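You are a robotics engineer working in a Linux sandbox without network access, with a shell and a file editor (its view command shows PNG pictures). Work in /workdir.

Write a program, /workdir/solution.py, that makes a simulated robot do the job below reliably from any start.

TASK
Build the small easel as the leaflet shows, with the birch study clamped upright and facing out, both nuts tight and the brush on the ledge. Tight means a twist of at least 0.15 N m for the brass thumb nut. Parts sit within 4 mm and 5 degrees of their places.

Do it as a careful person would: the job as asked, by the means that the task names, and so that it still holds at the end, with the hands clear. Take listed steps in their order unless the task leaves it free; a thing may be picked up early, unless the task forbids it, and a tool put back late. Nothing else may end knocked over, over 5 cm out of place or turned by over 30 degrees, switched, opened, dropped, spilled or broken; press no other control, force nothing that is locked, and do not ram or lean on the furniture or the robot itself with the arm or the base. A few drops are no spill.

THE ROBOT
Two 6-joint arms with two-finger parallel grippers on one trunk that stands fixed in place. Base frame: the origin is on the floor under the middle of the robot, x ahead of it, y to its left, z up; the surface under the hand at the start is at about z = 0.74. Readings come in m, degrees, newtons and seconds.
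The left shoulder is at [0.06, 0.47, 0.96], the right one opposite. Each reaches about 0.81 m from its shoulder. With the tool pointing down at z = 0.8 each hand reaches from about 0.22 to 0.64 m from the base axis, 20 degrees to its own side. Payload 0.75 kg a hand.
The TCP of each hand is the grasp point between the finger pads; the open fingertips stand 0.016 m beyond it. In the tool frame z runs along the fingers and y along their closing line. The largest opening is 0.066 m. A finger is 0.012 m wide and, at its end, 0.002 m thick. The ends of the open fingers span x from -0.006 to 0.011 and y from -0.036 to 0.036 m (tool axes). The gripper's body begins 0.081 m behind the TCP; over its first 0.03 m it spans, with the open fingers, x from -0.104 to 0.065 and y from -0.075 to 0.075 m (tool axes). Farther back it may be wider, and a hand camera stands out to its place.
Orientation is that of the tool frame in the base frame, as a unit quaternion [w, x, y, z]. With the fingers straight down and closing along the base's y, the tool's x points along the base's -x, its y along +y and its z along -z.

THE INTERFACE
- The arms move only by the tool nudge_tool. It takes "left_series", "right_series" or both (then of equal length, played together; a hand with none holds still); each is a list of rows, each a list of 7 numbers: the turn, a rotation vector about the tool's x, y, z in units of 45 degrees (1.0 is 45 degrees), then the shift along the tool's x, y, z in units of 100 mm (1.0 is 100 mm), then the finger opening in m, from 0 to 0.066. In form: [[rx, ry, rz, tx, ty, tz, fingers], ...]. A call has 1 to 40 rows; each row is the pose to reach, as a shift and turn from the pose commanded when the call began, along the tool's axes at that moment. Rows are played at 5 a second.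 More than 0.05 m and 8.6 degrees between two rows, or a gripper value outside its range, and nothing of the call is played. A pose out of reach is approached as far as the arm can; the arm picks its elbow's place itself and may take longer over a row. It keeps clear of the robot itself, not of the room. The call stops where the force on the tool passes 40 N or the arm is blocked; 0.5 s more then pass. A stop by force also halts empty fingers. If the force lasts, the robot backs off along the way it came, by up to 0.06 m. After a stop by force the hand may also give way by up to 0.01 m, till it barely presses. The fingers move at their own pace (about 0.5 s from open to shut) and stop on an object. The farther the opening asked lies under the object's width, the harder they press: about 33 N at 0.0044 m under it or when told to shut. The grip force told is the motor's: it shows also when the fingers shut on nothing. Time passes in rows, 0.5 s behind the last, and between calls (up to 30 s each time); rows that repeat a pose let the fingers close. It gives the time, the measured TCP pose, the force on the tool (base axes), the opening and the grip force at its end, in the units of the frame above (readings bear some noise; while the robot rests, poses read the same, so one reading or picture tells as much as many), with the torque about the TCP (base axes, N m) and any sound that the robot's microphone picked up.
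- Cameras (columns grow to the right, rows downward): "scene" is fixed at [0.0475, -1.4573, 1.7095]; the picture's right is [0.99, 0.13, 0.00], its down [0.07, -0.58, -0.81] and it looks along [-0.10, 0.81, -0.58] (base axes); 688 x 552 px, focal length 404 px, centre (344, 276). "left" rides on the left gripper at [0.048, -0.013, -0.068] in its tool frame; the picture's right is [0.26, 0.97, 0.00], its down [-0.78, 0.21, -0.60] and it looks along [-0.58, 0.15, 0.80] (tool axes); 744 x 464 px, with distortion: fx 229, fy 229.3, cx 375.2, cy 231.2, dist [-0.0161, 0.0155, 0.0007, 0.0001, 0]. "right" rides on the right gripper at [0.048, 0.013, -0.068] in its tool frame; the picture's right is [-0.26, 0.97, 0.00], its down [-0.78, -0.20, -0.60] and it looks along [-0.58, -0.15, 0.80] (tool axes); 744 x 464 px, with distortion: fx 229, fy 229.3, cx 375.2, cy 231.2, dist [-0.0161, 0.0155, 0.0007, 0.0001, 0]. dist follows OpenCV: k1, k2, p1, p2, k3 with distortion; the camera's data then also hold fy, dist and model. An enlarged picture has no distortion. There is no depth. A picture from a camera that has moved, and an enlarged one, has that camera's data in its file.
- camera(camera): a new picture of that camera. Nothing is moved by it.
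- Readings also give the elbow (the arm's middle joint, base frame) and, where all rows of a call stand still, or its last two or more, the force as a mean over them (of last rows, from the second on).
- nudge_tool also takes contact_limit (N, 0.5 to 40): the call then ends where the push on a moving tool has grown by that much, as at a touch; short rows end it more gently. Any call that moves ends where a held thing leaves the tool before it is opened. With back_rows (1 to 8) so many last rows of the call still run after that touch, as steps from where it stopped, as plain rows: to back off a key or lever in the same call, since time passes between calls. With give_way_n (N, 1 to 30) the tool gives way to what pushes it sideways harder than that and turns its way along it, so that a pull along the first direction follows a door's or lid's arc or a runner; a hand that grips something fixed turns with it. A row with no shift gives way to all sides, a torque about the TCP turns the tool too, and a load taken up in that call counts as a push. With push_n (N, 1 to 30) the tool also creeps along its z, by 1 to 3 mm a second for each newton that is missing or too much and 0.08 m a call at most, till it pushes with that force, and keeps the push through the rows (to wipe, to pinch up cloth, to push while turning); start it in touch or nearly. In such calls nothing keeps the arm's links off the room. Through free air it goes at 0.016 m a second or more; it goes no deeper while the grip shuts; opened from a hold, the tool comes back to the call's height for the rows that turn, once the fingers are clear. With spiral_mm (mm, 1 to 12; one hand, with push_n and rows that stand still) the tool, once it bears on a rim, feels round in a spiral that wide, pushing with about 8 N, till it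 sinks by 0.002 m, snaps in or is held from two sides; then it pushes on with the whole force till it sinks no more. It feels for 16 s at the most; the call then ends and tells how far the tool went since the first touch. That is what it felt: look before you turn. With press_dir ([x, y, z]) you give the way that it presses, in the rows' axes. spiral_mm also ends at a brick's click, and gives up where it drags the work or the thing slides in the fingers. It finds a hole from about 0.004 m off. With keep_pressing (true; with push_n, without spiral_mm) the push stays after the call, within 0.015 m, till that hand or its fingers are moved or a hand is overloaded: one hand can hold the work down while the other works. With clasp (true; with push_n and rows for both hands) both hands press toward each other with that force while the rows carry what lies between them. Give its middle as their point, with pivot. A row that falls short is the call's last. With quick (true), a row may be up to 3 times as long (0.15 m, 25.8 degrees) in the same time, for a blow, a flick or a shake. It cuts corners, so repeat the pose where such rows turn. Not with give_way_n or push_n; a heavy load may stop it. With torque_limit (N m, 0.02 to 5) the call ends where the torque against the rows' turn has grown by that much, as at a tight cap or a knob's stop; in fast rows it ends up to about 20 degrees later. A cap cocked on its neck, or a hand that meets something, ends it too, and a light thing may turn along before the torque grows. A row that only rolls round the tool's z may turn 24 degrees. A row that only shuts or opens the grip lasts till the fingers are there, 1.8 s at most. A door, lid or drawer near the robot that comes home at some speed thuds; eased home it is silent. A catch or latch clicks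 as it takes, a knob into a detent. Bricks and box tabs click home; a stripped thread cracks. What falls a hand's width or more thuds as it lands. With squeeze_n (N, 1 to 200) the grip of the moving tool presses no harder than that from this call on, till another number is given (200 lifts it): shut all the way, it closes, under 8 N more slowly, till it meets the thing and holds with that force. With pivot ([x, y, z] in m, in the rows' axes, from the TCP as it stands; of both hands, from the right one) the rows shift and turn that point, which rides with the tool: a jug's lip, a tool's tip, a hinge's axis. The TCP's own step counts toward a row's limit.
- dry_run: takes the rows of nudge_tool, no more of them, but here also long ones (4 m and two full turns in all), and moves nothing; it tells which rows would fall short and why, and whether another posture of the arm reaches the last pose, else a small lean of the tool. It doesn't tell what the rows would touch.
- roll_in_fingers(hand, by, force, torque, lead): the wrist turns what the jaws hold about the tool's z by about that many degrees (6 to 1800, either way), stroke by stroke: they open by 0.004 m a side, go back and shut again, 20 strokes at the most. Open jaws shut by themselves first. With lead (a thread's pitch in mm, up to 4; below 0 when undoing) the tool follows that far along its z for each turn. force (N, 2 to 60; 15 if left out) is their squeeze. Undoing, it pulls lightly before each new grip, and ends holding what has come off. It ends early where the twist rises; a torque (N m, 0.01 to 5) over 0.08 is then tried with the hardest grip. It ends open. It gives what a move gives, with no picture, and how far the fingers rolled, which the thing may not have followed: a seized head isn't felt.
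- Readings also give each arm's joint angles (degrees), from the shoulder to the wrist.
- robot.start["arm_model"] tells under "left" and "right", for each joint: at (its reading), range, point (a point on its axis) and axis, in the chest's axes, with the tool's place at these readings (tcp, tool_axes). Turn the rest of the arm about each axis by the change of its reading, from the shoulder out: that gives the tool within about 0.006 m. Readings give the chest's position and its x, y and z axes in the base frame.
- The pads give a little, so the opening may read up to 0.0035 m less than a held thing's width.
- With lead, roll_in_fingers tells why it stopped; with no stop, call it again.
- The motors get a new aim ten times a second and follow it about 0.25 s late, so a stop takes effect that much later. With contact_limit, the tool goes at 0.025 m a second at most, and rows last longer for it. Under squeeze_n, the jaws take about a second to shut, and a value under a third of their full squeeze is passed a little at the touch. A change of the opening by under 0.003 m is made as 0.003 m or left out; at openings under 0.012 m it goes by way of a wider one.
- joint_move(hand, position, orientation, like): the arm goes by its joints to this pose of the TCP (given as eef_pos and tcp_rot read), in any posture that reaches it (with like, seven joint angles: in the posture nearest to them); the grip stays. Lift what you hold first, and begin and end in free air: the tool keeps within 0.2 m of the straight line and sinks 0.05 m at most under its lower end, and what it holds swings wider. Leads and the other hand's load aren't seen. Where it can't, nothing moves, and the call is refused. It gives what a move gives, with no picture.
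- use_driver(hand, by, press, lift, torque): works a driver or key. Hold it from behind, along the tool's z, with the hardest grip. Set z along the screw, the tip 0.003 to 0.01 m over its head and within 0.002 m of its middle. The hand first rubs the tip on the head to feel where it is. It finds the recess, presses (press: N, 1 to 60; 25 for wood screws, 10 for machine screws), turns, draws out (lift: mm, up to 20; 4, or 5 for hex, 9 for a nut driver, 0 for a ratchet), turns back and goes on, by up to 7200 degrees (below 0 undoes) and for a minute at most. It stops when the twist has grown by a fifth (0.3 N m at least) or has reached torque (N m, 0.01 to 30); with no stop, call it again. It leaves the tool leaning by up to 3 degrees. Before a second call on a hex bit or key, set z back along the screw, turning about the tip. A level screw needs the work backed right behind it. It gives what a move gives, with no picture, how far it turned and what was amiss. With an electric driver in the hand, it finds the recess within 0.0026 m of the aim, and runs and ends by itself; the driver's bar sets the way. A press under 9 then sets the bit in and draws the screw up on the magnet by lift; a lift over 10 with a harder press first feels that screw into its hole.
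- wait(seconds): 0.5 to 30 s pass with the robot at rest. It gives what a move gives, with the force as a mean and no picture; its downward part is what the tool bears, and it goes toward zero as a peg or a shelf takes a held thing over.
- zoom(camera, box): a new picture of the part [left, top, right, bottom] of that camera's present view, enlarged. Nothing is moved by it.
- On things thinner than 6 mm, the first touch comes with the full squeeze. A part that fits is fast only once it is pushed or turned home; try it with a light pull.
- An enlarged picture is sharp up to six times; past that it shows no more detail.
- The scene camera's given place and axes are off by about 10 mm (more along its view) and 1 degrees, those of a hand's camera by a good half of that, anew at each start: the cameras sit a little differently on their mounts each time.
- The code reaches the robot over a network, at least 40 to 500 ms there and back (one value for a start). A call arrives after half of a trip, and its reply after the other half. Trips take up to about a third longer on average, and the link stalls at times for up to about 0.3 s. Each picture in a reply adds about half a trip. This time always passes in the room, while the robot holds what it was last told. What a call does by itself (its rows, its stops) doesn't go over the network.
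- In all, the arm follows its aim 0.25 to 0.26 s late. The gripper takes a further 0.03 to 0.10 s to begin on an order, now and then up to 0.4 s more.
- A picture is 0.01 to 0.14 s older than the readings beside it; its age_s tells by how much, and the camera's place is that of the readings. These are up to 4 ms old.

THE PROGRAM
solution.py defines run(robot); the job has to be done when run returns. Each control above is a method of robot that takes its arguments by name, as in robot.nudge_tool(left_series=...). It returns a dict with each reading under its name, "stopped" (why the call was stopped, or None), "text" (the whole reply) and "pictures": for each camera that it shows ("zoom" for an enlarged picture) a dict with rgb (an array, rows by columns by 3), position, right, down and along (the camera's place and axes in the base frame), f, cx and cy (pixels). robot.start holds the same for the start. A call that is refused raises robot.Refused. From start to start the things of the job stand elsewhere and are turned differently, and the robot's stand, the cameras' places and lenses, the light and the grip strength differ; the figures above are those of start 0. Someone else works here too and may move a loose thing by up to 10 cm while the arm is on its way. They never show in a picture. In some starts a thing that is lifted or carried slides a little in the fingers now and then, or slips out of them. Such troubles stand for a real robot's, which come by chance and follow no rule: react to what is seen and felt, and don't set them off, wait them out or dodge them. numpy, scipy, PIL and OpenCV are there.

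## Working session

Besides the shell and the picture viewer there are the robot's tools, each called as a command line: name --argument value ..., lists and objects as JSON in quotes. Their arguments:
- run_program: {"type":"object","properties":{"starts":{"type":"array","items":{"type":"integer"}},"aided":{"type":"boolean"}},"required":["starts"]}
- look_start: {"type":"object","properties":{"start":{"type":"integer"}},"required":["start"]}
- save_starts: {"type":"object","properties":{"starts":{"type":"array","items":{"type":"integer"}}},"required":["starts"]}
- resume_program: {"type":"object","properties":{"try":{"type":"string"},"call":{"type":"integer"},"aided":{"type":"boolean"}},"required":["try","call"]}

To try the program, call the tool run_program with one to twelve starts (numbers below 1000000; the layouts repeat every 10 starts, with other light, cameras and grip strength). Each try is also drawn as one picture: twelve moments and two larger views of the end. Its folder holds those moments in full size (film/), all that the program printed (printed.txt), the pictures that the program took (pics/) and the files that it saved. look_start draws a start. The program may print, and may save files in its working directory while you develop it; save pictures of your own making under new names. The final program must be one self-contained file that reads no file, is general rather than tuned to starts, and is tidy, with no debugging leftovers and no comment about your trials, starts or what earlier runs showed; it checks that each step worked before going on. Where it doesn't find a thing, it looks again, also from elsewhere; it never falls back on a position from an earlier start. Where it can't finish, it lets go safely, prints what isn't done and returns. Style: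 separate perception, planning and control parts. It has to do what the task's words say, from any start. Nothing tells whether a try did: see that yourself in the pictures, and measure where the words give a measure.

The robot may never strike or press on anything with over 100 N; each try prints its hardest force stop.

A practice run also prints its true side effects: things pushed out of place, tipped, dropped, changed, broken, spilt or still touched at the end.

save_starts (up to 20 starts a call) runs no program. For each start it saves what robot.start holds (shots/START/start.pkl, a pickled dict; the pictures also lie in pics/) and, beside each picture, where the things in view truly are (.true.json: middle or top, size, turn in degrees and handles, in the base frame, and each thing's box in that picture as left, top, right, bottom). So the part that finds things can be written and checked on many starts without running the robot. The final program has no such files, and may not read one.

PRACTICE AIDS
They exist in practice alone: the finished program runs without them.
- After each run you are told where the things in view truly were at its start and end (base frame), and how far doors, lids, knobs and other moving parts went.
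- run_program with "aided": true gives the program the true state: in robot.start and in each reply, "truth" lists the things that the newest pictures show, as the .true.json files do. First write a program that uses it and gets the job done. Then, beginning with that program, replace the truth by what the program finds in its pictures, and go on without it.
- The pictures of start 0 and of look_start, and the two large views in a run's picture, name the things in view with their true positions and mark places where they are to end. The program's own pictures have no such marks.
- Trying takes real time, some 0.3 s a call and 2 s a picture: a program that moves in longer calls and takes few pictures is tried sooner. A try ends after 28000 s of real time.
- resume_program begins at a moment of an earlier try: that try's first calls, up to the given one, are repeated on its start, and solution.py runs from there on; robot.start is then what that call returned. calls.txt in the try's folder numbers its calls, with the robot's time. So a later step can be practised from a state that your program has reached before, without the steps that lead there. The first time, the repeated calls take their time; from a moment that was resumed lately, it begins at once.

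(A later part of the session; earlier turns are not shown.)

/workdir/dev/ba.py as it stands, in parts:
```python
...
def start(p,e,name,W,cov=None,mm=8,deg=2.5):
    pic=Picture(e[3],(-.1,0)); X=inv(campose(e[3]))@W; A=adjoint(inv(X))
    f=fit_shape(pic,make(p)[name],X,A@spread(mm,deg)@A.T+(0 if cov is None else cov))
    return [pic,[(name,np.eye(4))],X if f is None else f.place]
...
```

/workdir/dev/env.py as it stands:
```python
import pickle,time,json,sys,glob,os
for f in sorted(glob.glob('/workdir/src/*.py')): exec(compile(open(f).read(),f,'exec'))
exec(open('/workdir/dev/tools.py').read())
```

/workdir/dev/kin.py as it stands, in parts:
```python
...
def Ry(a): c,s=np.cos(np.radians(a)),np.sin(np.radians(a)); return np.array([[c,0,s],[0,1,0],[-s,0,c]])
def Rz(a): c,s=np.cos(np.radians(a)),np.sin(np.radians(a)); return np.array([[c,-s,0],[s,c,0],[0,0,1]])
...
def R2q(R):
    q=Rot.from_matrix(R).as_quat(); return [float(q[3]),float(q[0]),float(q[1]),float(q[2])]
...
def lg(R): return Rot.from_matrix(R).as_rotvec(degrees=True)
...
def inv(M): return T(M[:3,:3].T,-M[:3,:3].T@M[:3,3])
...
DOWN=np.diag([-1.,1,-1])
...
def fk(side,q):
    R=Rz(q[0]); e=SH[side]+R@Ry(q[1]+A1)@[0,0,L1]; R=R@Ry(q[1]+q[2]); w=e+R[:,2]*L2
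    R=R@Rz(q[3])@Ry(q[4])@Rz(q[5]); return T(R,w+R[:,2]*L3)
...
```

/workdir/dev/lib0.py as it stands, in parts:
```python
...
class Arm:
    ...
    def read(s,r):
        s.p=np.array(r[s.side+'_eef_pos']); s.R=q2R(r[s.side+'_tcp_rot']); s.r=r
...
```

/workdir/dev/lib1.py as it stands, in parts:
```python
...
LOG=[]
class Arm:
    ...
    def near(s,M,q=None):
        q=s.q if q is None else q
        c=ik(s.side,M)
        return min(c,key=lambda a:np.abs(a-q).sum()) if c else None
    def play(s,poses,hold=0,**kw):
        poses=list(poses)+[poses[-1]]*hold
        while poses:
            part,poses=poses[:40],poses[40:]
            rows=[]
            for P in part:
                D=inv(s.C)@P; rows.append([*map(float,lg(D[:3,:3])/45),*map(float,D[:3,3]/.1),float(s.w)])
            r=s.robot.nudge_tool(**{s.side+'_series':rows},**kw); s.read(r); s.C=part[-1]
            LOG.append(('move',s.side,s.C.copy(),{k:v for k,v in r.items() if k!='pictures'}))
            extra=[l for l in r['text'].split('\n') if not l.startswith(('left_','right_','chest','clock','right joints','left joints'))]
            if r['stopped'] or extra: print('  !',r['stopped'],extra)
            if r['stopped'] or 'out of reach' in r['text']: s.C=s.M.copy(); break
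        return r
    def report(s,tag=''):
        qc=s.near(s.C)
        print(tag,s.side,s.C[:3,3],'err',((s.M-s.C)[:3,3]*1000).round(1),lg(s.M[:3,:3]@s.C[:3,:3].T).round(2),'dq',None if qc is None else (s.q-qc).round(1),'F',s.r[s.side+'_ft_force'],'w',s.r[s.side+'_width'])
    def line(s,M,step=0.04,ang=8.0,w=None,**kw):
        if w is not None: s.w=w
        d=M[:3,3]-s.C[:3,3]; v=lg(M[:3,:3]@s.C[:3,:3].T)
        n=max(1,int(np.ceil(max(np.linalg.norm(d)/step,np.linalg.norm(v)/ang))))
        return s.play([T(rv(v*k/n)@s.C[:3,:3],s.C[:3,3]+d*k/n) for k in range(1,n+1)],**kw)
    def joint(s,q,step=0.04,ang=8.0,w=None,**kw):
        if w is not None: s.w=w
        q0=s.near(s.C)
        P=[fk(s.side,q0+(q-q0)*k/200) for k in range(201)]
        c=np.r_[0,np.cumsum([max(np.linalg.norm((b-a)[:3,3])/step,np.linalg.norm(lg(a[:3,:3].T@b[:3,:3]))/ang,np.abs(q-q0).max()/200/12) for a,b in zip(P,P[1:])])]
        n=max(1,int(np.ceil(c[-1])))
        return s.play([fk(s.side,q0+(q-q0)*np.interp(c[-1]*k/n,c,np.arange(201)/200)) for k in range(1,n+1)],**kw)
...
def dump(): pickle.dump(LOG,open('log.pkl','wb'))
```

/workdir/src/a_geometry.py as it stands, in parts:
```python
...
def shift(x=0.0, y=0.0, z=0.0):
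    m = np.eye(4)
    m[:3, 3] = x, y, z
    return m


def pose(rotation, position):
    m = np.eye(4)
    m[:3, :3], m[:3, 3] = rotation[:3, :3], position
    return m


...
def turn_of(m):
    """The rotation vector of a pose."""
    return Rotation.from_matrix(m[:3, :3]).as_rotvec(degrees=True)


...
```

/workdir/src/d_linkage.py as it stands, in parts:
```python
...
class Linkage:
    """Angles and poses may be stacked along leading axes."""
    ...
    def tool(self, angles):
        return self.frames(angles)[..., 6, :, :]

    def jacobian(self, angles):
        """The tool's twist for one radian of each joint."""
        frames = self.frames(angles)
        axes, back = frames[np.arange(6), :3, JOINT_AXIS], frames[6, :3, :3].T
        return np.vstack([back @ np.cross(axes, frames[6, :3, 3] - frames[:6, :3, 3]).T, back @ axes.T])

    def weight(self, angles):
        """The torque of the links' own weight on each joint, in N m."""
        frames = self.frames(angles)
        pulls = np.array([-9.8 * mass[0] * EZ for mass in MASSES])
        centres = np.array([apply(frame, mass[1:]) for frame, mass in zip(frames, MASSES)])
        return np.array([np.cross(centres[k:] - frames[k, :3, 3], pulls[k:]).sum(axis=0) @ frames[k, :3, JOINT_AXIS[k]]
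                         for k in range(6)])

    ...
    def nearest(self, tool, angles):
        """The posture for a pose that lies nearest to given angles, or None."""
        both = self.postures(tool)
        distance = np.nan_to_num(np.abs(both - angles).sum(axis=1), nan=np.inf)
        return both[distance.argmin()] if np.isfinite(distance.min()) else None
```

View /workdir/start0/pics/000_scene.png

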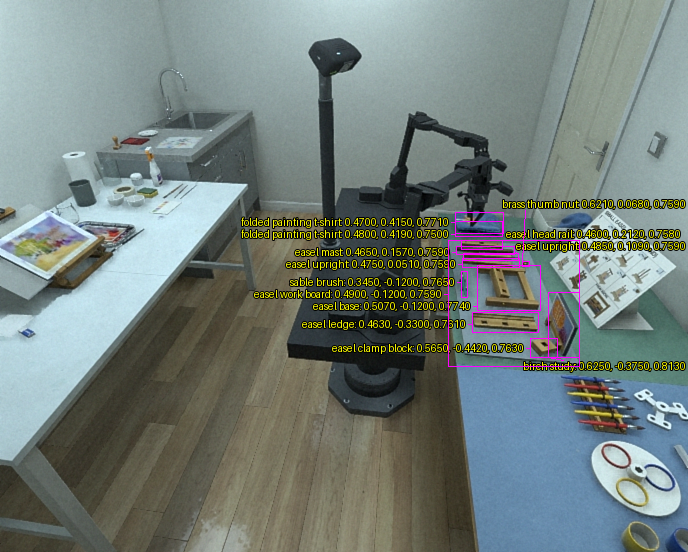

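```bash
cd /workdir && ls runs/002_start0 runs/002_start0/pics runs/003_start0/pics runs/004_start0 runs/004_start1/pics pics | head -150; cat shots/0/pics/000_right.true.json | head -c 2500
```

```text
pics:
lay0.png
lay1.png
leaf.png
m.png
m2.png
m3.png

runs/002_start0:
calls.txt
film
film.png
pics
printed.txt
solution.py

runs/002_start0/pics:
000_left.json
000_left.png
000_right.json
000_right.png
000_scene.json
000_scene.png
001_zoom.json
001_zoom.png
002_zoom.json
002_zoom.png
003_zoom.json
003_zoom.png
004_zoom.json
004_zoom.png
005_zoom.json
005_zoom.png

runs/003_start0/pics:
000_left.json
000_left.png
000_right.json
000_right.png
000_scene.json
000_scene.png
003_right.json
003_right.png

runs/004_start1/pics:
000_left.json
000_left.png
000_right.json
000_right.png
000_scene.json
000_scene.png
001_zoom.json
001_zoom.png
{"time_s": 0.0, "things": [{"name": "easel upright", "centre": [0.475, 0.051, 0.759], "size": [0.018, 0.016, 0.231], "yaw": -92.0, "tilt": 90, "foot_top_z": [0.751, 0.767], "box": [490, 95, 513, 158]}, {"name": "easel upright", "centre": [0.485, 0.109, 0.759], "size": [0.018, 0.016, 0.231], "yaw": -88.0, "tilt": 90, "foot_top_z": [0.751, 0.767], "box": [525, 94, 552, 159]}, {"name": "easel mast", "centre": [0.465, 0.157, 0.759], "size": [0.018, 0.016, 0.25], "yaw": -89.0, "tilt": 90, "foot_top_z": [0.751, 0.767], "box": [555, 55, 601, 161]}, {"name": "easel ledge", "centre": [0.463, -0.33, 0.761], "size": [0.21, 0.058, 0.021], "yaw": -179.0, "tilt": 0, "foot_top_z": [0.751, 0.772], "box": [238, 154, 322, 256]}, {"name": "birch study", "centre": [0.625, -0.375, 0.813], "size": [0.18, 0.012, 0.125], "yaw": -90.0, "tilt": 0, "foot_top_z": [0.751, 0.876], "box": [262, 264, 338, 320]}, {"name": "easel clamp block", "centre": [0.565, -0.442, 0.763],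 "size": [0.05, 0.056, 0.025], "yaw": 113.0, "tilt": 0, "foot_top_z": [0.751, 0.776], "box": [256, 260, 274, 279]}, {"name": "easel head rail", "centre": [0.46, 0.212, 0.758], "size": [0.18, 0.03, 0.014], "yaw": -1.0, "tilt": 0, "foot_top_z": [0.751, 0.765], "box": [584, 66, 652, 162]}, {"name": "sable brush", "centre": [0.345, -0.12, 0.765], "size": [0.011, 0.011, 0.17], "yaw": -112.0, "tilt": 90, "foot_top_z": [0.76, 0.771], "box": [325, 102, 440, 135]}, {"name": "brass thumb nut", "centre": [0.629, 0.217, 0.759], "size": [0.025, 0.025, 0.016], "yaw": -128.0, "tilt": 0, "foot_top_z": [0.751, 0.767]}, {"name": "brass thumb nut", "centre": [0.621, 0.068, 0.759], "size": [0.025, 0.025, 0.016], "yaw": -179.0, "tilt": 0, "foot_top_z": [0.751, 0.767]}, {"name": "easel base", "centre": [0.507, -0.12, 0.774], "size": [0.238, 0.185, 0.046], "yaw": -90.0, "tilt": 0, "foot_top_z": [0.751, 0.797], "box": [320, 145, 468, 264]}, {"name": "easel work board", "centre": [0.49, -0.12, 0.759], "size": [0.74, 0.35, 0.039], "yaw": -90.0, "tilt": 0, "foot_top_z": [0.74, 0.779], "box": [152, -4, 695, 286]}, {"name": "folded painting t-shirt", "centre": [0.47, 0.415, 0.771], "size": [0.189, 0.229, 0.021], "yaw": -89.0, "tilt": 0, "foot_top_z": [0.761, 0.782], "box": [679, 15, 798, 160]}, {"name": "folded painting t-shirt", "centre": [0.48, 0.419, 0.75], "size": [0.189, 0.229, 0.021], "yaw": -91.0, "tilt": 0, "foot_top_z": [0.738, 0.762], "box": [662, 10, 799, 164]}]}ls: cannot access 'runs/004_start0': No such file or directory
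```

View /workdir/pics/leaf.png

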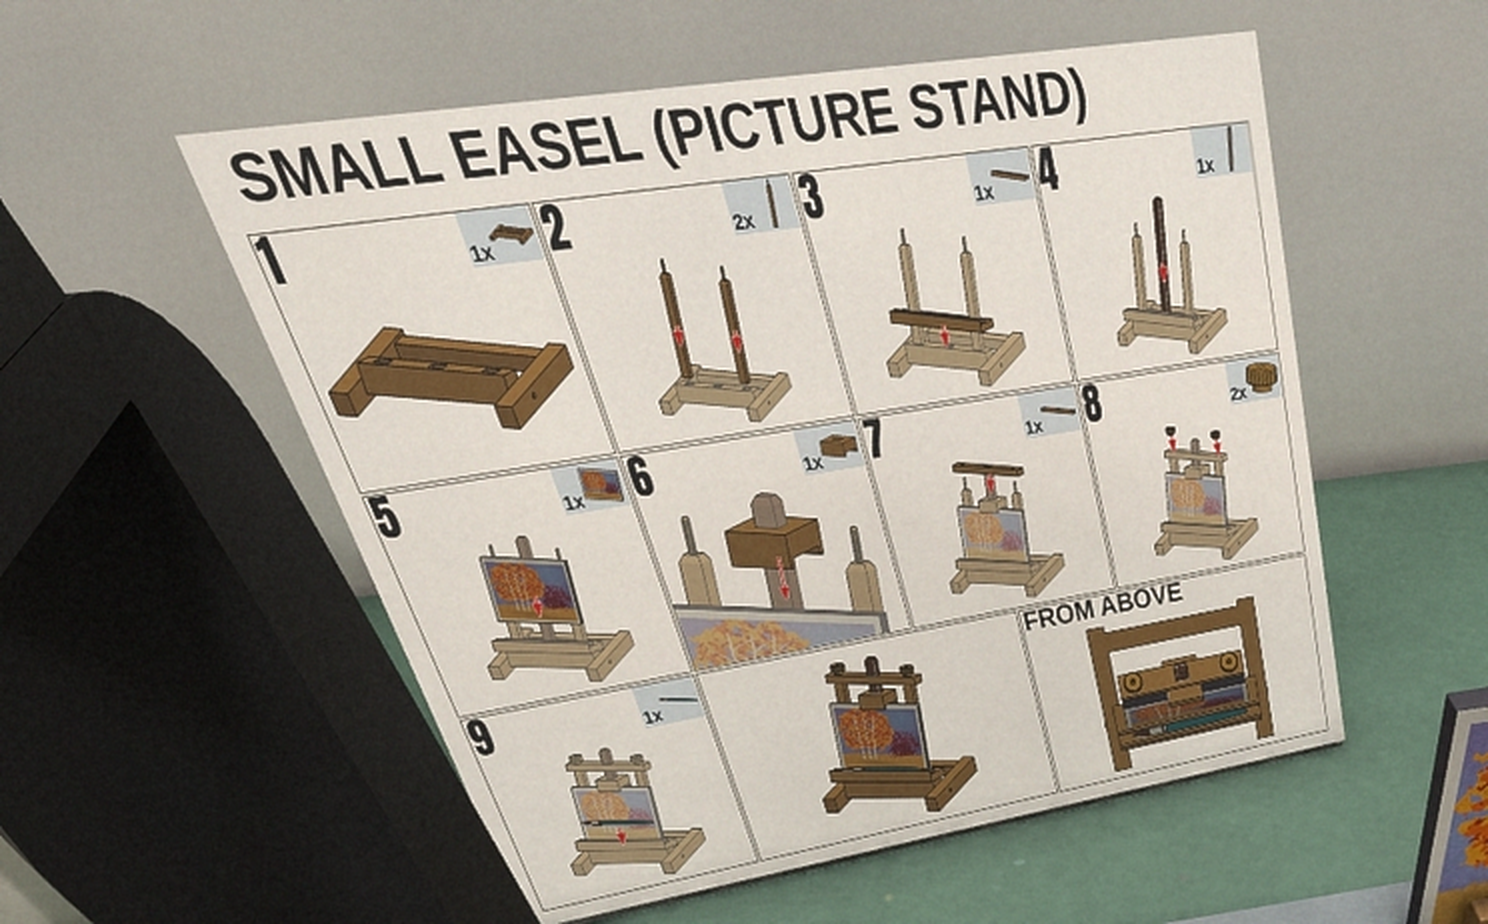

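View /workdir/pics/lay0.png

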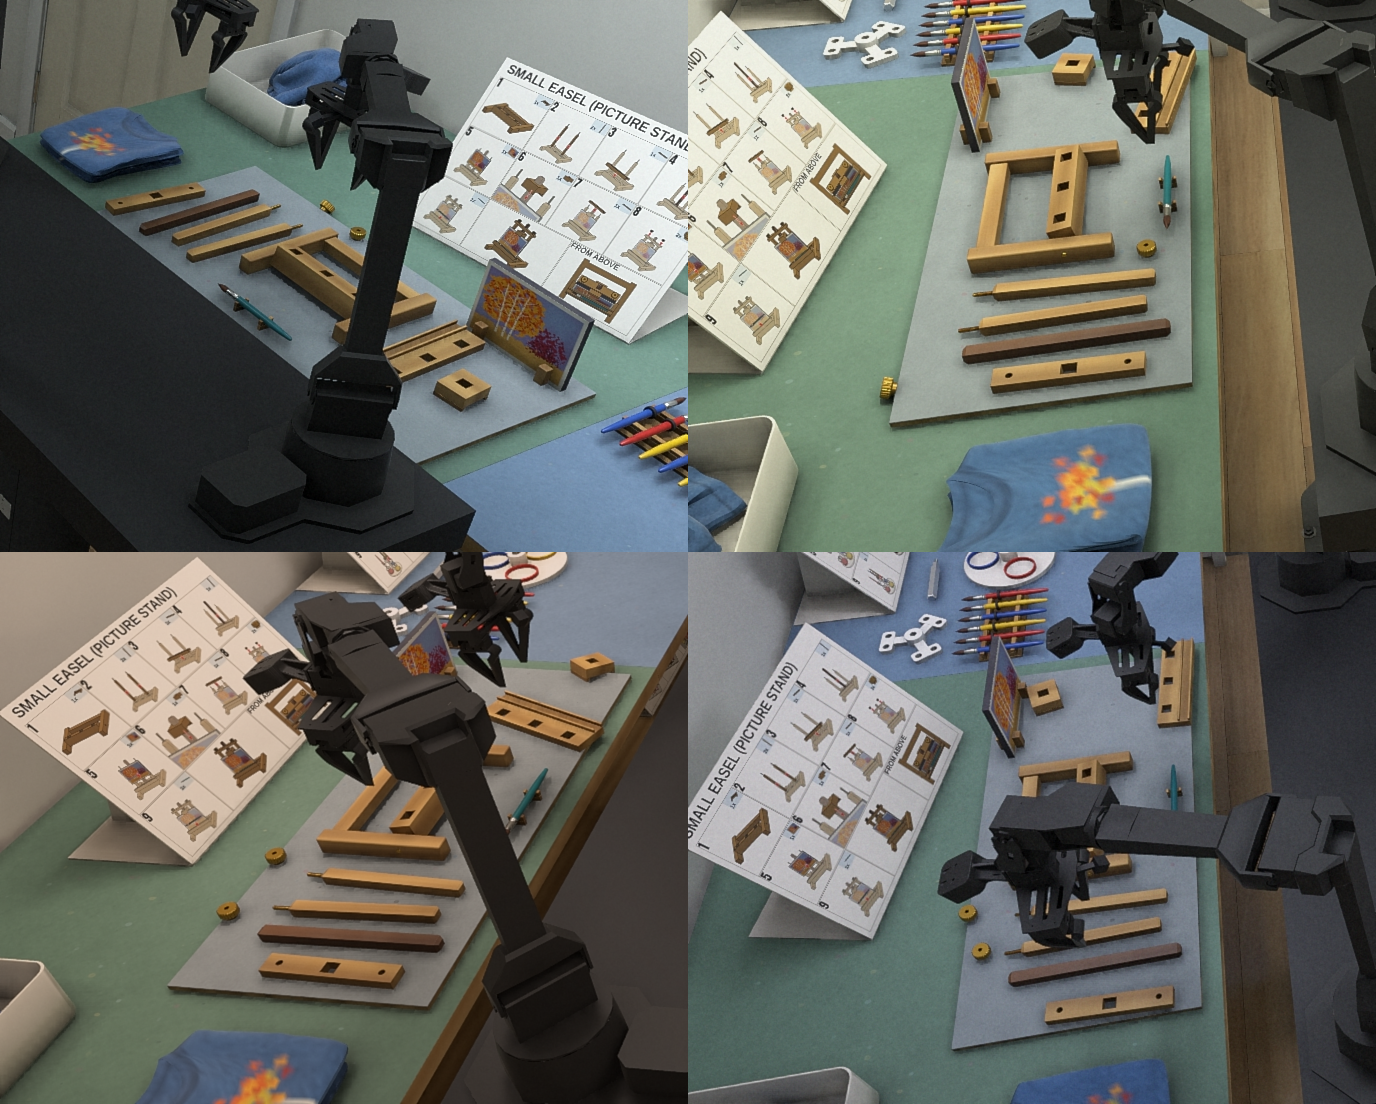

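```bash
cd /workdir && cat > dev/t13.py <<'E'
exec(open('dev/env.py').read())
SG={'left':np.array([-1,1,1,-1,1,-1.]),'right':np.ones(6)}
for run in ('009_start10','009_start15'):
  L=pickle.load(open(f'runs/{run}/log.pkl','rb'))
  for side in SIDES:
    K=Linkage(shift(.06,.47 if side=='left' else -.47,.96)); E=[];TQ=[];D=[];W=[]
    for e in L:
        if e[0]=='move' and e[1]==side:
            r=e[3]; q=np.array(r[side+'_joint angles'])[[0,1,3,4,5,6]]*SG[side]
            M=pose(Rotation.from_quat(np.roll(r[side+'_tcp_rot'],-1)).as_matrix(),r[side+'_eef_pos'])
            T=K.tool(q); D.append(np.r_[(M-T)[:3,3]*1e3,turn_of(inv(T)@M)])
            c=K.nearest(e[2],q)
            if c is None: continue
            w=np.r_[T[:3,:3].T@r[side+'_ft_force'],T[:3,:3].T@r[side+'_wrist_torque']]
            E.append(c-q); TQ.append(K.jacobian(q).T@w); W.append(K.weight(q))
    E,TQ,D=map(np.array,(E,TQ,D))
    print(run,side,len(E),'fk mean',D.mean(0),'sd',D.std(0))
    for j in range(6):
        A=np.c_[E[:,j],np.ones(len(E))]; k,*_=np.linalg.lstsq(A,TQ[:,j],rcond=None)
        print('   j',j,'Nm/deg %.3f off %.2f res %.3f  sdE %.2f sdT %.2f'%(k[0],k[1],(TQ[:,j]-A@k).std(),E[:,j].std(),TQ[:,j].std()))
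print(L[0][3].keys(), L[0][3]['text'])
print([ (k,v) for k,v in pickle.load(open('shots/0/start.pkl','rb')).items() if k=='arm_model'])
E
python dev/t13.py
```

```text
009_start10 left 33 fk mean [-0.31  0.36  0.16 -0.   -0.05 -0.05] sd [0.24 0.18 0.36 0.06 0.05 0.07]
   j 0 Nm/deg -0.458 off -0.03 res 0.466  sdE 0.25 sdT 0.48
   j 1 Nm/deg -0.328 off 0.23 res 0.447  sdE 0.61 sdT 0.49
   j 2 Nm/deg -1.641 off 0.05 res 0.814  sdE 0.39 sdT 1.04
   j 3 Nm/deg 0.001 off -0.01 res 0.167  sdE 51.46 sdT 0.18
   j 4 Nm/deg -0.006 off -0.00 res 0.689  sdE 20.24 sdT 0.70
   j 5 Nm/deg 0.000 off -0.01 res 0.055  sdE 51.86 sdT 0.06
009_start10 right 33 fk mean [-0.25 -0.21  0.22 -0.01 -0.04  0.05] sd [0.27 0.27 0.37 0.06 0.06 0.06]
   j 0 Nm/deg -0.439 off 0.23 res 0.395  sdE 0.32 sdT 0.42
   j 1 Nm/deg -0.037 off 0.11 res 0.456  sdE 1.27 sdT 0.46
   j 2 Nm/deg -0.074 off 0.17 res 0.826  sdE 1.96 sdT 0.84
   j 3 Nm/deg 0.057 off 0.08 res 0.122  sdE 0.62 sdT 0.13
   j 4 Nm/deg 0.085 off 0.01 res 0.752  sdE 0.86 sdT 0.76
   j 5 Nm/deg -0.031 off 0.01 res 0.038  sdE 0.60 sdT 0.04
009_start15 left 33 fk mean [-0.18  0.26  0.34 -0.01 -0.04 -0.05] sd [0.22 0.3  0.41 0.06 0.07 0.06]
   j 0 Nm/deg 0.030 off -0.03 res 0.539  sdE 0.26 sdT 0.54
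   j 1 Nm/deg -0.147 off 0.02 res 0.559  sdE 1.14 sdT 0.58
   j 2 Nm/deg 0.035 off 0.06 res 1.160  sdE 1.79 sdT 1.16
   j 3 Nm/deg 0.000 off 0.01 res 0.173  sdE 51.74 sdT 0.17
   j 4 Nm/deg -0.003 off 0.08 res 1.023  sdE 41.26 sdT 1.03
   j 5 Nm/deg 0.000 off -0.00 res 0.049  sdE 53.98 sdT 0.05
009_start15 right 34 fk mean [-0.35 -0.09 -0.06 -0.02 -0.04  0.06] sd [0.23 0.22 0.3  0.06 0.06 0.05]
   j 0 Nm/deg -0.276 off -0.03 res 0.335  sdE 0.30 sdT 0.35
   j 1 Nm/deg -0.342 off 0.01 res 0.305  sdE 0.45 sdT 0.34
   j 2 Nm/deg -1.270 off -0.45 res 0.509  sdE 0.50 sdT 0.82
   j 3 Nm/deg 0.085 off 0.09 res 0.169  sdE 0.39 sdT 0.17
   j 4 Nm/deg 0.039 off -0.07 res 0.407  sdE 0.32 sdT 0.41
   j 5 Nm/deg -0.052 off 0.03 res 0.050  sdE 0.41 sdT 0.05
dict_keys(['stopped', 'text', 'clock', 'left_eef_pos', 'left_tcp_rot', 'left_ft_force', 'left_wrist_torque', 'left_width', 'left_finger_force', 'left_joint angles', 'left_elbow', 'right_eef_pos', 'right_tcp_rot', 'right_ft_force', 'right_wrist_torque', 'right_width', 'right_finger_force', 'right_joint angles', 'right_elbow', "left joints allow a turn about the tool's z of", 'chest position', 'chest axes', 'truth']) clock: 2.4
left_eef_pos: [0.3018, 0.418, 1.0284]
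left_tcp_rot: [-0.003, -0.001, 1.0, -0.006]
left_ft_force: [3.1, -1.0, 1.7]
left_wrist_torque: [0.04, 0.05, 0.04]
left_width: 0.0661
left_finger_force: 0.0
left_joint angles: [11.5, -20.6, 0.0, 117.1, 0.7, 83.8, 11.5]
left_elbow: [0.011, 0.4798, 1.2619]
right_eef_pos: [0.3065, -0.1755, 1.079]
right_tcp_rot: [-0.007, -0.002, 1.0, -0.007]
right_ft_force: [-0.5, 0.3, 0.2]
right_wrist_torque: [0.04, -0.03, -0.04]
right_width: 0.0661
right_finger_force: 0.0
right_joint angles: [50.0, 5.7, 0.0, 79.3, 0.1, 96.2, 49.8]
right_elbow: [0.117, -0.4019, 1.2532]
left joints allow a turn about the tool's z of: [180.0, -160.0]
chest position: [0.0002, 0.0001, 0.9602]
chest axes: [[1.0, 0.0, 0.0], [0.0, 1.0, 0.0], [0.0, 0.0, 1.0]]
[('arm_model', {'left': {'at': [41.63, 11.87, 0.0, 82.14, 0.01, 87.21, 41.39], 'range': [[-175.0, 175.0], [-104.0, 70.0], [0.0, 0.0], [2.0, 178.0], [-175.0, 175.0], [-105.0, 126.0], [-175.0, 175.0]], 'point': [[0.06, 0.47, -0.0481], [0.06, 0.47, 0.0], [0.06, 0.47, 0.0], [0.1497, 0.3903, 0.2813], [0.2988, 0.2577, 0.2674], [0.3734, 0.1915, 0.2604], [0.3717, 0.1929, 0.1556]], 'axis': [[0.0, 0.0, -1.0], [0.6644, 0.7474, 0.0], [0.0, 0.0, 0.0], [0.6644, 0.7474, 0.0], [-0.7456, 0.6627, 0.0699], [0.6643, 0.7474, -0.0001], [0.0159, -0.014, 0.9998]], 'slides': [False, False, False, False, False, False, False], 'tcp': [0.3703, 0.1943, 0.0607], 'tool_axes': [[-0.9999, 0.0033, 0.0152], [0.0036, 0.9999, 0.0139], [-0.0151, 0.014, -0.9998]]}, 'right': {'at': [51.93, 16.72, 0.0, 69.62, 0.06, 94.91, 51.67], 'range': [[-175.0, 175.0], [-104.0, 70.0], [0.0, 0.0], [2.0, 178.0], [-175.0, 175.0], [-105.0, 126.0], [-175.0, 175.0]], 'point': [[0.06, -0.47, -0.048], [0.06, -0.47, 0.0], [0.06, -0.47, 0.0], [0.1484, -0.3572, 0.2702], [0.2715, -0.2, 0.2829], [0.333, -0.1215, 0.2893], [0.3315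, -0.1232, 0.1846]], 'axis': [[0.0, 0.0, 1.0], [-0.7872, 0.6167, 0.0], [0.0, 0.0, 0.0], [-0.7872, 0.6167, 0.0], [0.6154, 0.7856, 0.0638], [-0.7873, 0.6166, 0.0011], [-0.0144, -0.0166, -0.9998]], 'slides': [False, False, False, False, False, False, False], 'tcp': [0.3302, -0.1248, 0.0896], 'tool_axes': [[-0.9999, -0.0037, 0.0136], [-0.0039, 0.9999, -0.0166], [-0.0136, -0.0166, -0.9998]]}})]
```

```bash
cd /workdir && cat > dev/e6.py <<'E'
def run(robot):
    R=Arm(robot,'right'); L=Arm(robot,'left')
    r=robot.zoom(camera='right',box=[0,0,744,464]); print([k for k in r if not k.startswith(('left','right'))], r['text'][:300]); print({k:v for k,v in r['pictures']['zoom'].items() if k!='rgb'}, r['pictures']['zoom']['rgb'].shape)
    def jm(A,M):
        t=A.r['clock']; r=robot.joint_move(hand=A.side,position=[float(v) for v in M[:3,3]],orientation=R2q(M[:3,:3])); A.read(r); A.C=M.copy(); A.report('jm %.1fs'%(r['clock']-t))
    jm(L,T(DOWN,[.3,.42,1.05])); L.line(L.C,hold=2); L.report('hold')
    for p in ([.5,.42,1.05],[.5,.2,1.05],[.3,.2,1.05],[.3,.42,1.05]): L.line(T(DOWN,p)); L.report()
    jm(L,T(DOWN,[.3,.42,1.05]))
    L.line(T(DOWN,[.3,.42,1.0])); L.report()
    # pressing, layout 2: free board near (.47,-.29)
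    for Rm in (DOWN, Rz(24)@Ry(-50)@DOWN, Rz(-40)@Ry(-45)@DOWN):
        tip=np.array([.47,-.29,.751]); M=T(Rm,tip-Rm[:,2]*.016)
        up=lambda d,v=(0,0,0): T(Rm,M[:3,3]+[0,0,d]+np.array(v))
        R.joint(R.near(up(.15)),w=0.0); R.line(up(.04))
        for d in (.025,.015,.005,-.005,-.012,-.02,-.03):
            R.line(up(d),hold=3); LOG.append(('mark','z',d))
        for v in ((.008,0,0),(.016,0,0),(0,0,0),(-.008,0,0),(-.016,0,0),(0,0,0),(0,.008,0),(0,.016,0),(0,0,0),(0,-.008,0),(0,-.016,0),(0,0,0)):
            R.line(up(-.03,v),hold=3); LOG.append(('mark','xy',v))
        R.line(up(.15))
    dump()
E
cat dev/kin.py dev/lib1.py dev/e6.py > solution.py
```

```text
(no output)
```

run_program --starts '[2]'

```text
start 2: the program ran to its end; ended at 115 s after 75 calls; force stops 14, the hardest at 54 N; side effects: none; picture: runs/010_start2/film.png
truly, at the start (base frame, m): easel upright middle [0.475, 0.101, 0.759], turned -92.0 degrees; easel upright middle [0.485, 0.159, 0.759], turned -88.0 degrees; easel mast middle [0.465, 0.207, 0.759], turned -89.0 degrees; easel ledge middle [0.352, -0.338, 0.761], turned -102.0 degrees; birch study middle [0.625, -0.325, 0.813], turned -90.0 degrees; easel clamp block middle [0.493, -0.419, 0.763], turned -13.0 degrees; easel head rail middle [0.46, 0.262, 0.758], turned -1.0 degrees; sable brush middle [0.345, -0.07, 0.765], turned -94.0 degrees; brass thumb nut middle [0.372, 0.046, 0.759], turned -84.0 degrees; brass thumb nut middle [0.673, 0.243, 0.752], turned 85.0 degrees; easel base middle [0.507, -0.07, 0.774], turned -90.0 degrees; easel work board middle [0.49, -0.07, 0.759], turned -90.0 degrees; folded painting t-shirt middle [0.47, 0.465, 0.771], turned -89.0 degrees
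truly, at the end (base frame, m): easel upright middle [0.475, 0.101, 0.759], turned -92.0 degrees; easel upright middle [0.485, 0.159, 0.759], turned -88.0 degrees; easel mast middle [0.465, 0.207, 0.759], turned -89.0 degrees; easel ledge middle [0.365, -0.331, 0.761], turned -103.0 degrees; birch study middle [0.625, -0.325, 0.813], turned -90.0 degrees; easel clamp block middle [0.493, -0.419, 0.763], turned -13.0 degrees; easel head rail middle [0.46, 0.262, 0.758], turned -1.0 degrees; sable brush middle [0.345, -0.07, 0.765], turned -95.0 degrees; brass thumb nut middle [0.372, 0.046, 0.759], turned -84.0 degrees; brass thumb nut middle [0.673, 0.243, 0.752], turned 85.0 degrees; easel base middle [0.508, -0.07, 0.774], turned -90.0 degrees; easel work board middle [0.49, -0.07, 0.759], turned -90.0 degrees; folded painting t-shirt middle [0.47, 0.465, 0.771], turned -89.0 degrees; folded painting t-shirt middle [0.48, 0.469, 0.75], turned -91.0 degrees; blue ringed brush middle [0.67, -0.512, 0.761], turned -90.0 degrees; red ringed brush middle [0.67, -0.544, 0.761], turned -90.0 degrees
red one ['stops so far: 11, the hardest at 54 N', 'stopped in row 4 (right hand): the force on the tool passed its limit at 40 N (the readings are from after the stop); the commanded pose is now the measured one']
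  ! None ['stops so far: 11, the hardest at 54 N']
  ! None ['stops so far: 11, the hardest at 54 N']
  ! None ['stops so far: 11, the hardest at 54 N']
  ! None ['stops so far: 11, the hardest at 54 N']
  ! None ['stops so far: 11, the hardest at 54 N']
  ! None ['stops so far: 11, the hardest at 54 N']
  ! None ['stops so far: 11, the hardest at 54 N']
  ! None ['stops so far: 11, the hardest at 54 N']
  ! None ['stops so far: 11, the hardest at 54 N']
  ! None ['stops so far: 11, the hardest at 54 N']
  ! None ['stops so far: 11, the hardest at 54 N']
  ! stopped in row 3 (right hand): the force on the tool passed its limit at 42 N (the readings are from after the stop); the commanded pose is now the measured one ['stops so far: 12, the hardest at 54 N', 'stopped in row 3 (right hand): the force on the tool passed its limit at 42 N (the readings are from after the stop); the commanded pose is now the measured one']
  ! stopped in row 4 (right hand): the force on the tool passed its limit at 43 N (the readings are from after the stop); the commanded pose is now the measured one ['stops so far: 13, the hardest at 54 N', 'stopped in row 4 (right hand): the force on the tool passed its limit at 43 N (the readings are from after the stop); the commanded pose is now the measured one']
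  ! None ['stops so far: 13, the hardest at 54 N']
  ! None ['stops so far: 13, the hardest at 54 N']
  ! None ['stops so far: 13, the hardest at 54 N']
  ! stopped in row 3 (right hand): the force on the tool passed its limit at 43 N (the readings are from after the stop); the commanded pose is now the measured one ['stops so far: 14, the hardest at 54 N', 'stopped in row 3 (right hand): the force on the tool passed its limit at 43 N (the readings are from after the stop); the commanded pose is now the measured one']
  ! None ['stops so far: 14, the hardest at 54 N']
  ! None ['stops so far: 14, the hardest at 54 N']
  ! None ['stops so far: 14, the hardest at 54 N']
  ! None ['stops so far: 14, the hardest at 54 N']
  ! None ['stops so far: 14, the hardest at 54 N']
  ! None ['stops so far: 14, the hardest at 54 N']
  ! None ['stops so far: 14, the hardest at 54 N']
  ! None ['stops so far: 14, the hardest at 54 N']
  ! None ['stops so far: 14, the hardest at 54 N']
```

```bash
cd /workdir && head -12 runs/010_start2/printed.txt | cut -c1-600; cat > dev/t14.py <<'E'
exec(open('dev/env.py').read())
L=pickle.load(open('runs/010_start2/log.pkl','rb')); side='right'; K=Linkage(shift(.06,-.47,.96))
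n=0
for e,m in zip(L,L[1:]):
    if e[0]=='move' and e[1]==side and m[0]=='mark':
        r=e[3]; q=np.array(r[side+'_joint angles'])[[0,1,3,4,5,6]]; T=K.tool(q); c=K.nearest(e[2],q)
        w=np.r_[T[:3,:3].T@r[side+'_ft_force'],T[:3,:3].T@r[side+'_wrist_torque']]; n+=1
        if n<12 or 19<n<30 or 38<n<49: print(m[2],'S' if r['stopped'] else ' ',np.array(r['right_eef_pos'])*1e3,'F',r[side+'_ft_force'],'e',c-q,'tq',K.jacobian(q).T@w)
E
python dev/t14.py
```

```text
['stopped', 'text', '1.00 times; it has an f, cx and cy of its own', 'pictures'] 1.00 times; it has an f, cx and cy of its own
{'position': array([ 0.2925, -0.0885,  1.0907]), 'right': array([ 0.2519,  0.9675, -0.0205]), 'down': array([ 0.7847, -0.1919,  0.5896]), 'along': array([ 0.5664, -0.1646, -0.8075]), 'f': 228.2, 'cx': 374.4, 'cy': 230.5, 'age_s': 0.026} (462, 744, 3)
jm 2.0s left [0.3  0.42 1.05] err [ 0.7 -0.7 -3.8] [ 0.11  0.8  -0.11] dq [-0.   0.8  0.1 -0.1 -0.1  0.1] F [1.0, -1.1, 1.7] w 0.066
hold left [0.3  0.42 1.05] err [ 0.2 -0.6 -3.8] [ 0.11  0.8  -0.11] dq [-0.   0.7  0.2 -0.1 -0.1  0.1] F [2.3, -0.7, 0.9] w 0.066
 left [0.5  0.42 1.05] err [-4.3 -2.2 -9.7] [0.11 1.15 0.  ] dq [-0.3  0.   1.9 -0.1 -0.6 -0.3] F [-4.6, 0.4, -1.3] w 0.066
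 left [0.5  0.2  1.05] err [-1.8  0.  -9.5] [ 0.57  1.15 -0.46] dq [-0.1  0.3  1.4 -0.1 -0.4  0.4] F [-6.3, 3.9, -1.3] w 0.066
 left [0.3  0.2  1.05] err [ 0.8 -1.6 -9.6] [ 0.92  0.92 -0.34] dq [-0.   1.3  0.3 -0.1 -0.2  0.3] F [3.1, -3.4, 0.4] w 0.066
 left [0.3  0.42 1.05] err [ 1.9 -0.4 -4.4] [0.23 0.57 0.23] dq [-0.   0.9  0.1 -0.  -0.4 -0.2] F [2.6, -1.2, 1.4] w 0.066
jm 1.0s left [0.3  0.42 1.05] err [ 0.8 -0.4 -4.4] [0.11 0.57 0.11] dq [-0.   0.7  0.3 -0.  -0.3 -0.1] F [3.0, -1.8, 1.0] w 0.066
 left [0.3  0.42 1.  ] err [-1.2  0.  -1.8] [0.11 0.23 0.11] dq [-0.   0.1  0.2 -0.  -0.  -0.1] F [-0.2, 0.0, 0.9] w 0.066
  ! stopped in row 3 (right hand): the force on the tool passed its limit at 45 N (the readings are from after the stop); the commanded pose is now the measured one ['stops so far: 1, the hardest at 45 N', 'stopped in row 3 (right hand): the force on the tool passed its limit at 45 N (the readings are from after the stop); the commanded pose is now the measured one']
  ! stopped in row 3 (right hand): the force on the tool passed its limit at 40 N (the readings are from after the stop); the commanded pose is now the measured one ['stops so far: 2, the hardest at 45 N', 'stopped in row 3 (right hand): the force on the tool passed its limit at 40 N (the readings are from after the stop); the commanded pose is now the measured one']
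0.025   [ 474.4 -287.3  796.5] F [0.1, -0.4, 1.8] e [ 0.1  -0.06  1.21 -0.5  -0.65  0.1 ] tq [-0.19 -0.75 -0.35 -0.07  0.06  0.01]
0.015   [ 474.5 -287.2  787.2] F [0.9, 0.5, 1.3] e [ 0.1   0.03  1.18 -0.5  -0.81  0.1 ] tq [-0.02 -0.76 -0.69 -0.   -0.2   0.06]
0.005   [ 473.4 -287.5  776.3] F [1.3, 0.0, 1.6] e [ 0.1   0.06  0.88 -0.5  -0.44  0.1 ] tq [-0.23 -0.91 -0.8  -0.1  -0.21 -0.01]
-0.005   [ 473.6 -287.8  766.7] F [0.9, -0.2, 4.9] e [ 0.1   0.21  0.73 -0.6  -0.44  0.1 ] tq [-0.27 -2.26 -1.3  -0.04 -0.06  0.02]
-0.012   [ 473.8 -287.8  766.6] F [-4.7, -3.3, 14.8] e [ 0.1   1.11  0.72 -0.6  -1.23  0.1 ] tq [-0.51 -5.35 -0.84 -0.11  1.35  0.  ]
-0.02   [ 474.6 -287.   766.6] F [-10.9, -5.7, 26.9] e [ 0.1   2.06  0.67 -0.6  -1.93  0.1 ] tq [-0.36 -9.36 -0.74 -0.08  2.82 -0.01]
-0.03 S [ 474.6 -283.8  766.9] F [0.2, -0.9, 0.3] e [-0.2   3.49  0.66 -1.   -2.95  0.4 ] tq [-0.46 -0.09  0.01 -0.08  0.04  0.05]
(0.008, 0, 0) S [ 479.1 -283.3  766.7] F [-1.3, -1.0, 4.4] e [-0.6   3.87 -0.42 -0.4  -2.14  0.2 ] tq [-0.16 -1.7  -0.37 -0.1   0.31 -0.02]
(0.016, 0, 0) S [ 486.8 -280.1  766.6] F [0.6, -0.3, 3.0] e [-0.89  3.97 -0.75 -0.6  -1.21  0.31] tq [-0.24 -1.49 -0.88 -0.08 -0.11 -0.  ]
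(0, 0, 0)   [ 486.8 -280.5  766.6] F [-2.0, 0.9, 33.0] e [-0.2   2.79  1.76 -0.3  -0.95  0.1 ] tq [  0.77 -14.76  -6.91   0.33   0.25  -0.  ]
(-0.008, 0, 0)   [ 486.3 -280.6  766.8] F [5.2, 3.7, 25.8] e [ 0.22  2.54  2.39 -0.2  -0.04  0.22] tq [  0.6  -13.07  -8.52   0.23  -1.51  -0.  ]
0.025   [ 457.3 -294.7  790.1] F [-2.9, -0.7, 2.5] e [-0.17  0.91 -0.32 -0.28 -0.79  0.68] tq [ 0.25 -0.51  0.66 -0.08  0.07 -0.02]
0.015   [ 457.8 -294.8  780. ] F [-2.1, -0.9, 2.5] e [-0.17  0.86 -0.2  -0.35 -0.86  0.64] tq [ 0.06 -0.59  0.43 -0.06 -0.   -0.06]
0.005   [ 456.9 -295.2  770.5] F [-1.7, -0.6, 2.2] e [-0.17  1.01 -0.45 -0.42 -0.67  0.6 ] tq [ 0.09 -0.52  0.34 -0.03 -0.01  0.01]
-0.005   [ 458.5 -294.8  763.1] F [-1.5, -1.0, 3.4] e [-0.17  1.17 -0.37 -0.4  -0.41  0.57] tq [-0.12 -1.1   0.01  0.01 -0.26 -0.03]
-0.012   [ 463.1 -292.9  762.5] F [-5.5, -2.4, 14.9] e [-0.17  1.79 -0.18 -0.48 -0.11  0.56] tq [ 0.14 -4.48  0.03 -0.12 -0.69 -0.04]
-0.02 S [ 464.5 -292.4  764. ] F [-2.4, -0.1, 4.7] e [-0.17  3.31 -0.68 -0.67 -0.23  0.54] tq [ 0.37 -1.05  0.45 -0.07  0.12  0.07]
-0.03 S [ 474.7 -287.8  768.2] F [-0.4, -0.1, 0.4] e [ 0.03  4.57  0.02  0.25  0.41 -0.09] tq [ 0.01 -0.05  0.12  0.03  0.03  0.06]
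(0.008, 0, 0) S [ 476.  -288.   767.4] F [-1.3, -0.5, 4.2] e [-0.5   4.74 -1.09 -0.32  0.95 -0.19] tq [ 0.04 -0.93  0.28  0.    0.18  0.07]
(0.016, 0, 0) S [ 487.7 -284.5  768.5] F [-0.9, -0.6, 4.9] e [-0.6   4.34 -0.33 -0.3   1.29 -0.35] tq [-0.11 -1.44 -0.13  0.07 -0.04  0.1 ]
(0, 0, 0)   [ 487.9 -285.6  771.6] F [10.2, 4.0, 28.6] e [ 0.43  3.57  2.02  0.35  1.51 -0.39] tq [ -0.15 -12.91  -8.86   0.12  -3.51   0.22]
0.025   [ 463.1 -283.5  790.6] F [-0.9, 0.3, 1.4] e [ 0.19  0.33  0.07  0.26 -0.05 -0.17] tq [ 0.24 -0.46 -0.05  0.03  0.15 -0.  ]
0.015   [ 462.4 -284.3  779.2] F [-0.9, -1.2, 1.7] e [ 0.19  0.25 -0.16  0.36  0.07 -0.3 ] tq [-0.31 -0.39  0.3   0.02  0.39 -0.05]
0.005   [ 463.4 -284.2  774.5] F [-4.8, -2.8, 11.6] e [ 0.19  0.89 -0.25  0.46 -0.47 -0.06] tq [-0.24 -3.86 -0.09 -0.2   1.68 -0.01]
-0.005   [ 466.2 -283.1  774.6] F [-8.9, -4.5, 22.7] e [-0.01  1.95 -0.31  0.86 -1.28 -0.14] tq [-0.17 -7.78 -0.59 -0.49  3.16 -0.03]
-0.012   [ 468.2 -282.2  774.5] F [-13.7, -6.3, 32.9] e [-0.11  2.66 -0.19  0.94 -1.82  0.13] tq [  0.   -11.21  -0.69  -0.64   4.6   -0.08]
-0.02 S [ 470.2 -280.5  774.7] F [0.4, -0.1, 1.8] e [-0.11  3.64 -0.15  0.64 -2.48  0.72] tq [-0.05 -0.89 -0.51 -0.24  0.11  0.01]
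-0.03 S [ 474.3 -278.1  774.7] F [2.1, 1.9, 1.3] e [-0.21  4.75 -0.06  0.87 -2.91  0.86] tq [ 0.38 -1.13 -1.37 -0.47 -0.21  0.03]
(0.008, 0, 0)   [ 487.2 -271.2  774.7] F [-2.8, -1.0, 36.9] e [-0.28  4.31  0.75  1.97 -2.02  0.03] tq [ -0.05 -16.06  -6.66  -2.78   4.13   0.11]
(0.016, 0, 0)   [ 494.6 -271.9  774.9] F [-3.1, -2.8, 35.3] e [-0.32  4.39  0.43  2.21 -1.82 -0.21] tq [ -0.69 -15.3   -5.96  -2.65   4.17   0.05]
(0, 0, 0)   [ 487.2 -270.3  774.8] F [3.0, 3.4, 36.8] e [ 0.29  3.75  2.04  2.37 -1.91  0.46] tq [  0.85 -17.41  -9.4   -3.67   3.05   0.06]
```

```bash
cd /workdir && cat > dev/e7.py <<'E'
def run(robot):
    rng=np.random.default_rng(1); A={s:Arm(robot,s) for s in ('left','right')}
    PT=np.array([[0,.036,.016],[0,-.036,.016],[.065,0,-.08],[-.104,0,-.08],[0,.075,-.08],[0,-.075,-.08],[0,0,-.2],[0,0,-.13]])
    def ok(a,q):
        M=fk(a.side,q); P=PT@M[:3,:3].T+M[:3,3]
        return P[:,2].min()>.92 and P[:,0].max()<.66 and P[:,0].min()>.2 and (P[:,1]*(1 if a.side=='left' else -1)).min()>.03
    for s,a in A.items():
        M=T(DOWN,[.35,.35 if s=='left' else -.35,1.03]); r=robot.joint_move(hand=s,position=[float(v) for v in M[:3,3]],orientation=R2q(M[:3,:3])); a.read(r); a.C=M.copy(); a.c=a.near(M)
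    for n in range(90):
        goal={}
        for s,a in A.items():
            while True:
                size=[1,.15,.03][n%3]
                q=a.c+rng.normal(size=6)*size*np.array([15,18,25,25,25,35])
                if np.any(q<[-80,-50,28,-110,20,-160]) or np.any(q>[80,55,140,110,92,160]): continue
                if all(ok(a,a.c+(q-a.c)*t) for t in np.linspace(0,1,12)): break
            goal[s]=q
        N=2
        while True:
            P={s:[fk(s,a.c+(goal[s]-a.c)*k/N) for k in range(N+1)] for s,a in A.items()}
            if all(np.linalg.norm((y-x)[:3,3])<.035 and np.linalg.norm(lg(x[:3,:3].T@y[:3,:3]))<7 for p in P.values() for x,y in zip(p,p[1:])): break
            N+=1
        rows={s:[[*map(float,lg((inv(p[0])@x)[:3,:3])/45),*map(float,(inv(p[0])@x)[:3,3]/.1),.066] for x in p[1:]] for s,p in P.items()}
        r=robot.nudge_tool(left_series=rows['left'],right_series=rows['right']); r2=robot.wait(seconds=.5)
        if r['stopped'] or 'reach' in r['text']: print(r['text'][-300:]); break
        for s,a in A.items(): a.c=goal[s]; LOG.append((s,n,a.c.copy(),{k:v for k,v in r.items() if k.startswith(s)},{k:v for k,v in r2.items() if k.startswith(s)}))
    dump()
E
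cat dev/kin.py dev/lib1.py dev/e7.py > solution.py
```

```text
(no output)
```

run_program --starts '[2,10]'

```text
start 2: the program ran to its end; ended at 272 s after 182 calls; force stops 0; side effects: none; picture: runs/011_start2/film.png
truly, at the start (base frame, m): easel upright middle [0.475, 0.101, 0.759], turned -92.0 degrees; easel upright middle [0.485, 0.159, 0.759], turned -88.0 degrees; easel mast middle [0.465, 0.207, 0.759], turned -89.0 degrees; easel ledge middle [0.352, -0.338, 0.761], turned -102.0 degrees; birch study middle [0.625, -0.325, 0.813], turned -90.0 degrees; easel clamp block middle [0.493, -0.419, 0.763], turned -13.0 degrees; easel head rail middle [0.46, 0.262, 0.758], turned -1.0 degrees; sable brush middle [0.345, -0.07, 0.765], turned -94.0 degrees; brass thumb nut middle [0.372, 0.046, 0.759], turned -84.0 degrees; brass thumb nut middle [0.673, 0.243, 0.752], turned 85.0 degrees; easel base middle [0.507, -0.07, 0.774], turned -90.0 degrees; easel work board middle [0.49, -0.07, 0.759], turned -90.0 degrees; folded painting t-shirt middle [0.47, 0.465, 0.771], turned -89.0 degrees
truly, at the end (base frame, m): easel upright middle [0.475, 0.101, 0.759], turned -92.0 degrees; easel upright middle [0.485, 0.159, 0.759], turned -88.0 degrees; easel mast middle [0.465, 0.207, 0.759], turned -89.0 degrees; easel ledge middle [0.352, -0.338, 0.761], turned -102.0 degrees; birch study middle [0.625, -0.325, 0.813], turned -90.0 degrees; easel clamp block middle [0.493, -0.419, 0.763], turned -13.0 degrees; easel head rail middle [0.46, 0.262, 0.758], turned -1.0 degrees; sable brush middle [0.345, -0.07, 0.765], turned -94.0 degrees; brass thumb nut middle [0.372, 0.046, 0.759], turned -84.0 degrees; brass thumb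 nut middle [0.673, 0.243, 0.752], turned 85.0 degrees; red ringed brush middle [0.67, -0.667, 0.761], turned -90.0 degrees

start 10: the program ran to its end; ended at 278 s after 182 calls; force stops 0; side effects: none; picture: runs/011_start10/film.png
truly, at the start (base frame, m): easel upright middle [0.475, 0.051, 0.759], turned -92.0 degrees; easel upright middle [0.485, 0.109, 0.759], turned -88.0 degrees; easel mast middle [0.465, 0.157, 0.759], turned -89.0 degrees; easel ledge middle [0.463, -0.33, 0.761], turned -179.0 degrees; birch study middle [0.625, -0.375, 0.813], turned -90.0 degrees; easel clamp block middle [0.565, -0.442, 0.763], turned 113.0 degrees; easel head rail middle [0.46, 0.212, 0.758], turned -1.0 degrees; sable brush middle [0.345, -0.12, 0.765], turned -112.0 degrees; brass thumb nut middle [0.629, 0.217, 0.759], turned -128.0 degrees; easel base middle [0.508, -0.12, 0.774], turned -90.0 degrees; easel work board middle [0.49, -0.12, 0.759], turned -90.0 degrees; folded painting t-shirt middle [0.47, 0.416, 0.771], turned -89.0 degrees; folded painting t-shirt middle [0.48, 0.42, 0.75], turned -91.0 degrees
truly, at the end (base frame, m): easel upright middle [0.475, 0.051, 0.759], turned -92.0 degrees; easel upright middle [0.485, 0.109, 0.759], turned -88.0 degrees; easel mast middle [0.465, 0.157, 0.759], turned -89.0 degrees; easel ledge middle [0.463, -0.33, 0.761], turned -179.0 degrees; birch study middle [0.625, -0.375, 0.813], turned -90.0 degrees; easel clamp block middle [0.565, -0.442, 0.763], turned 113.0 degrees; easel head rail middle [0.46, 0.212, 0.758], turned -1.0 degrees; sable brush middle [0.345, -0.12, 0.765], turned -112.0 degrees; brass thumb nut middle [0.629, 0.217, 0.759], turned -128.0 degrees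; brass thumb nut middle [0.621, 0.068, 0.759], turned -179.0 degrees; red ringed brush middle [0.67, -0.717, 0.761], turned -90.0 degrees; yellow ringed brush middle [0.67, -0.686, 0.761], turned -90.0 degrees; blue ringed brush middle [0.67, -0.655, 0.761], turned -90.0 degrees
```

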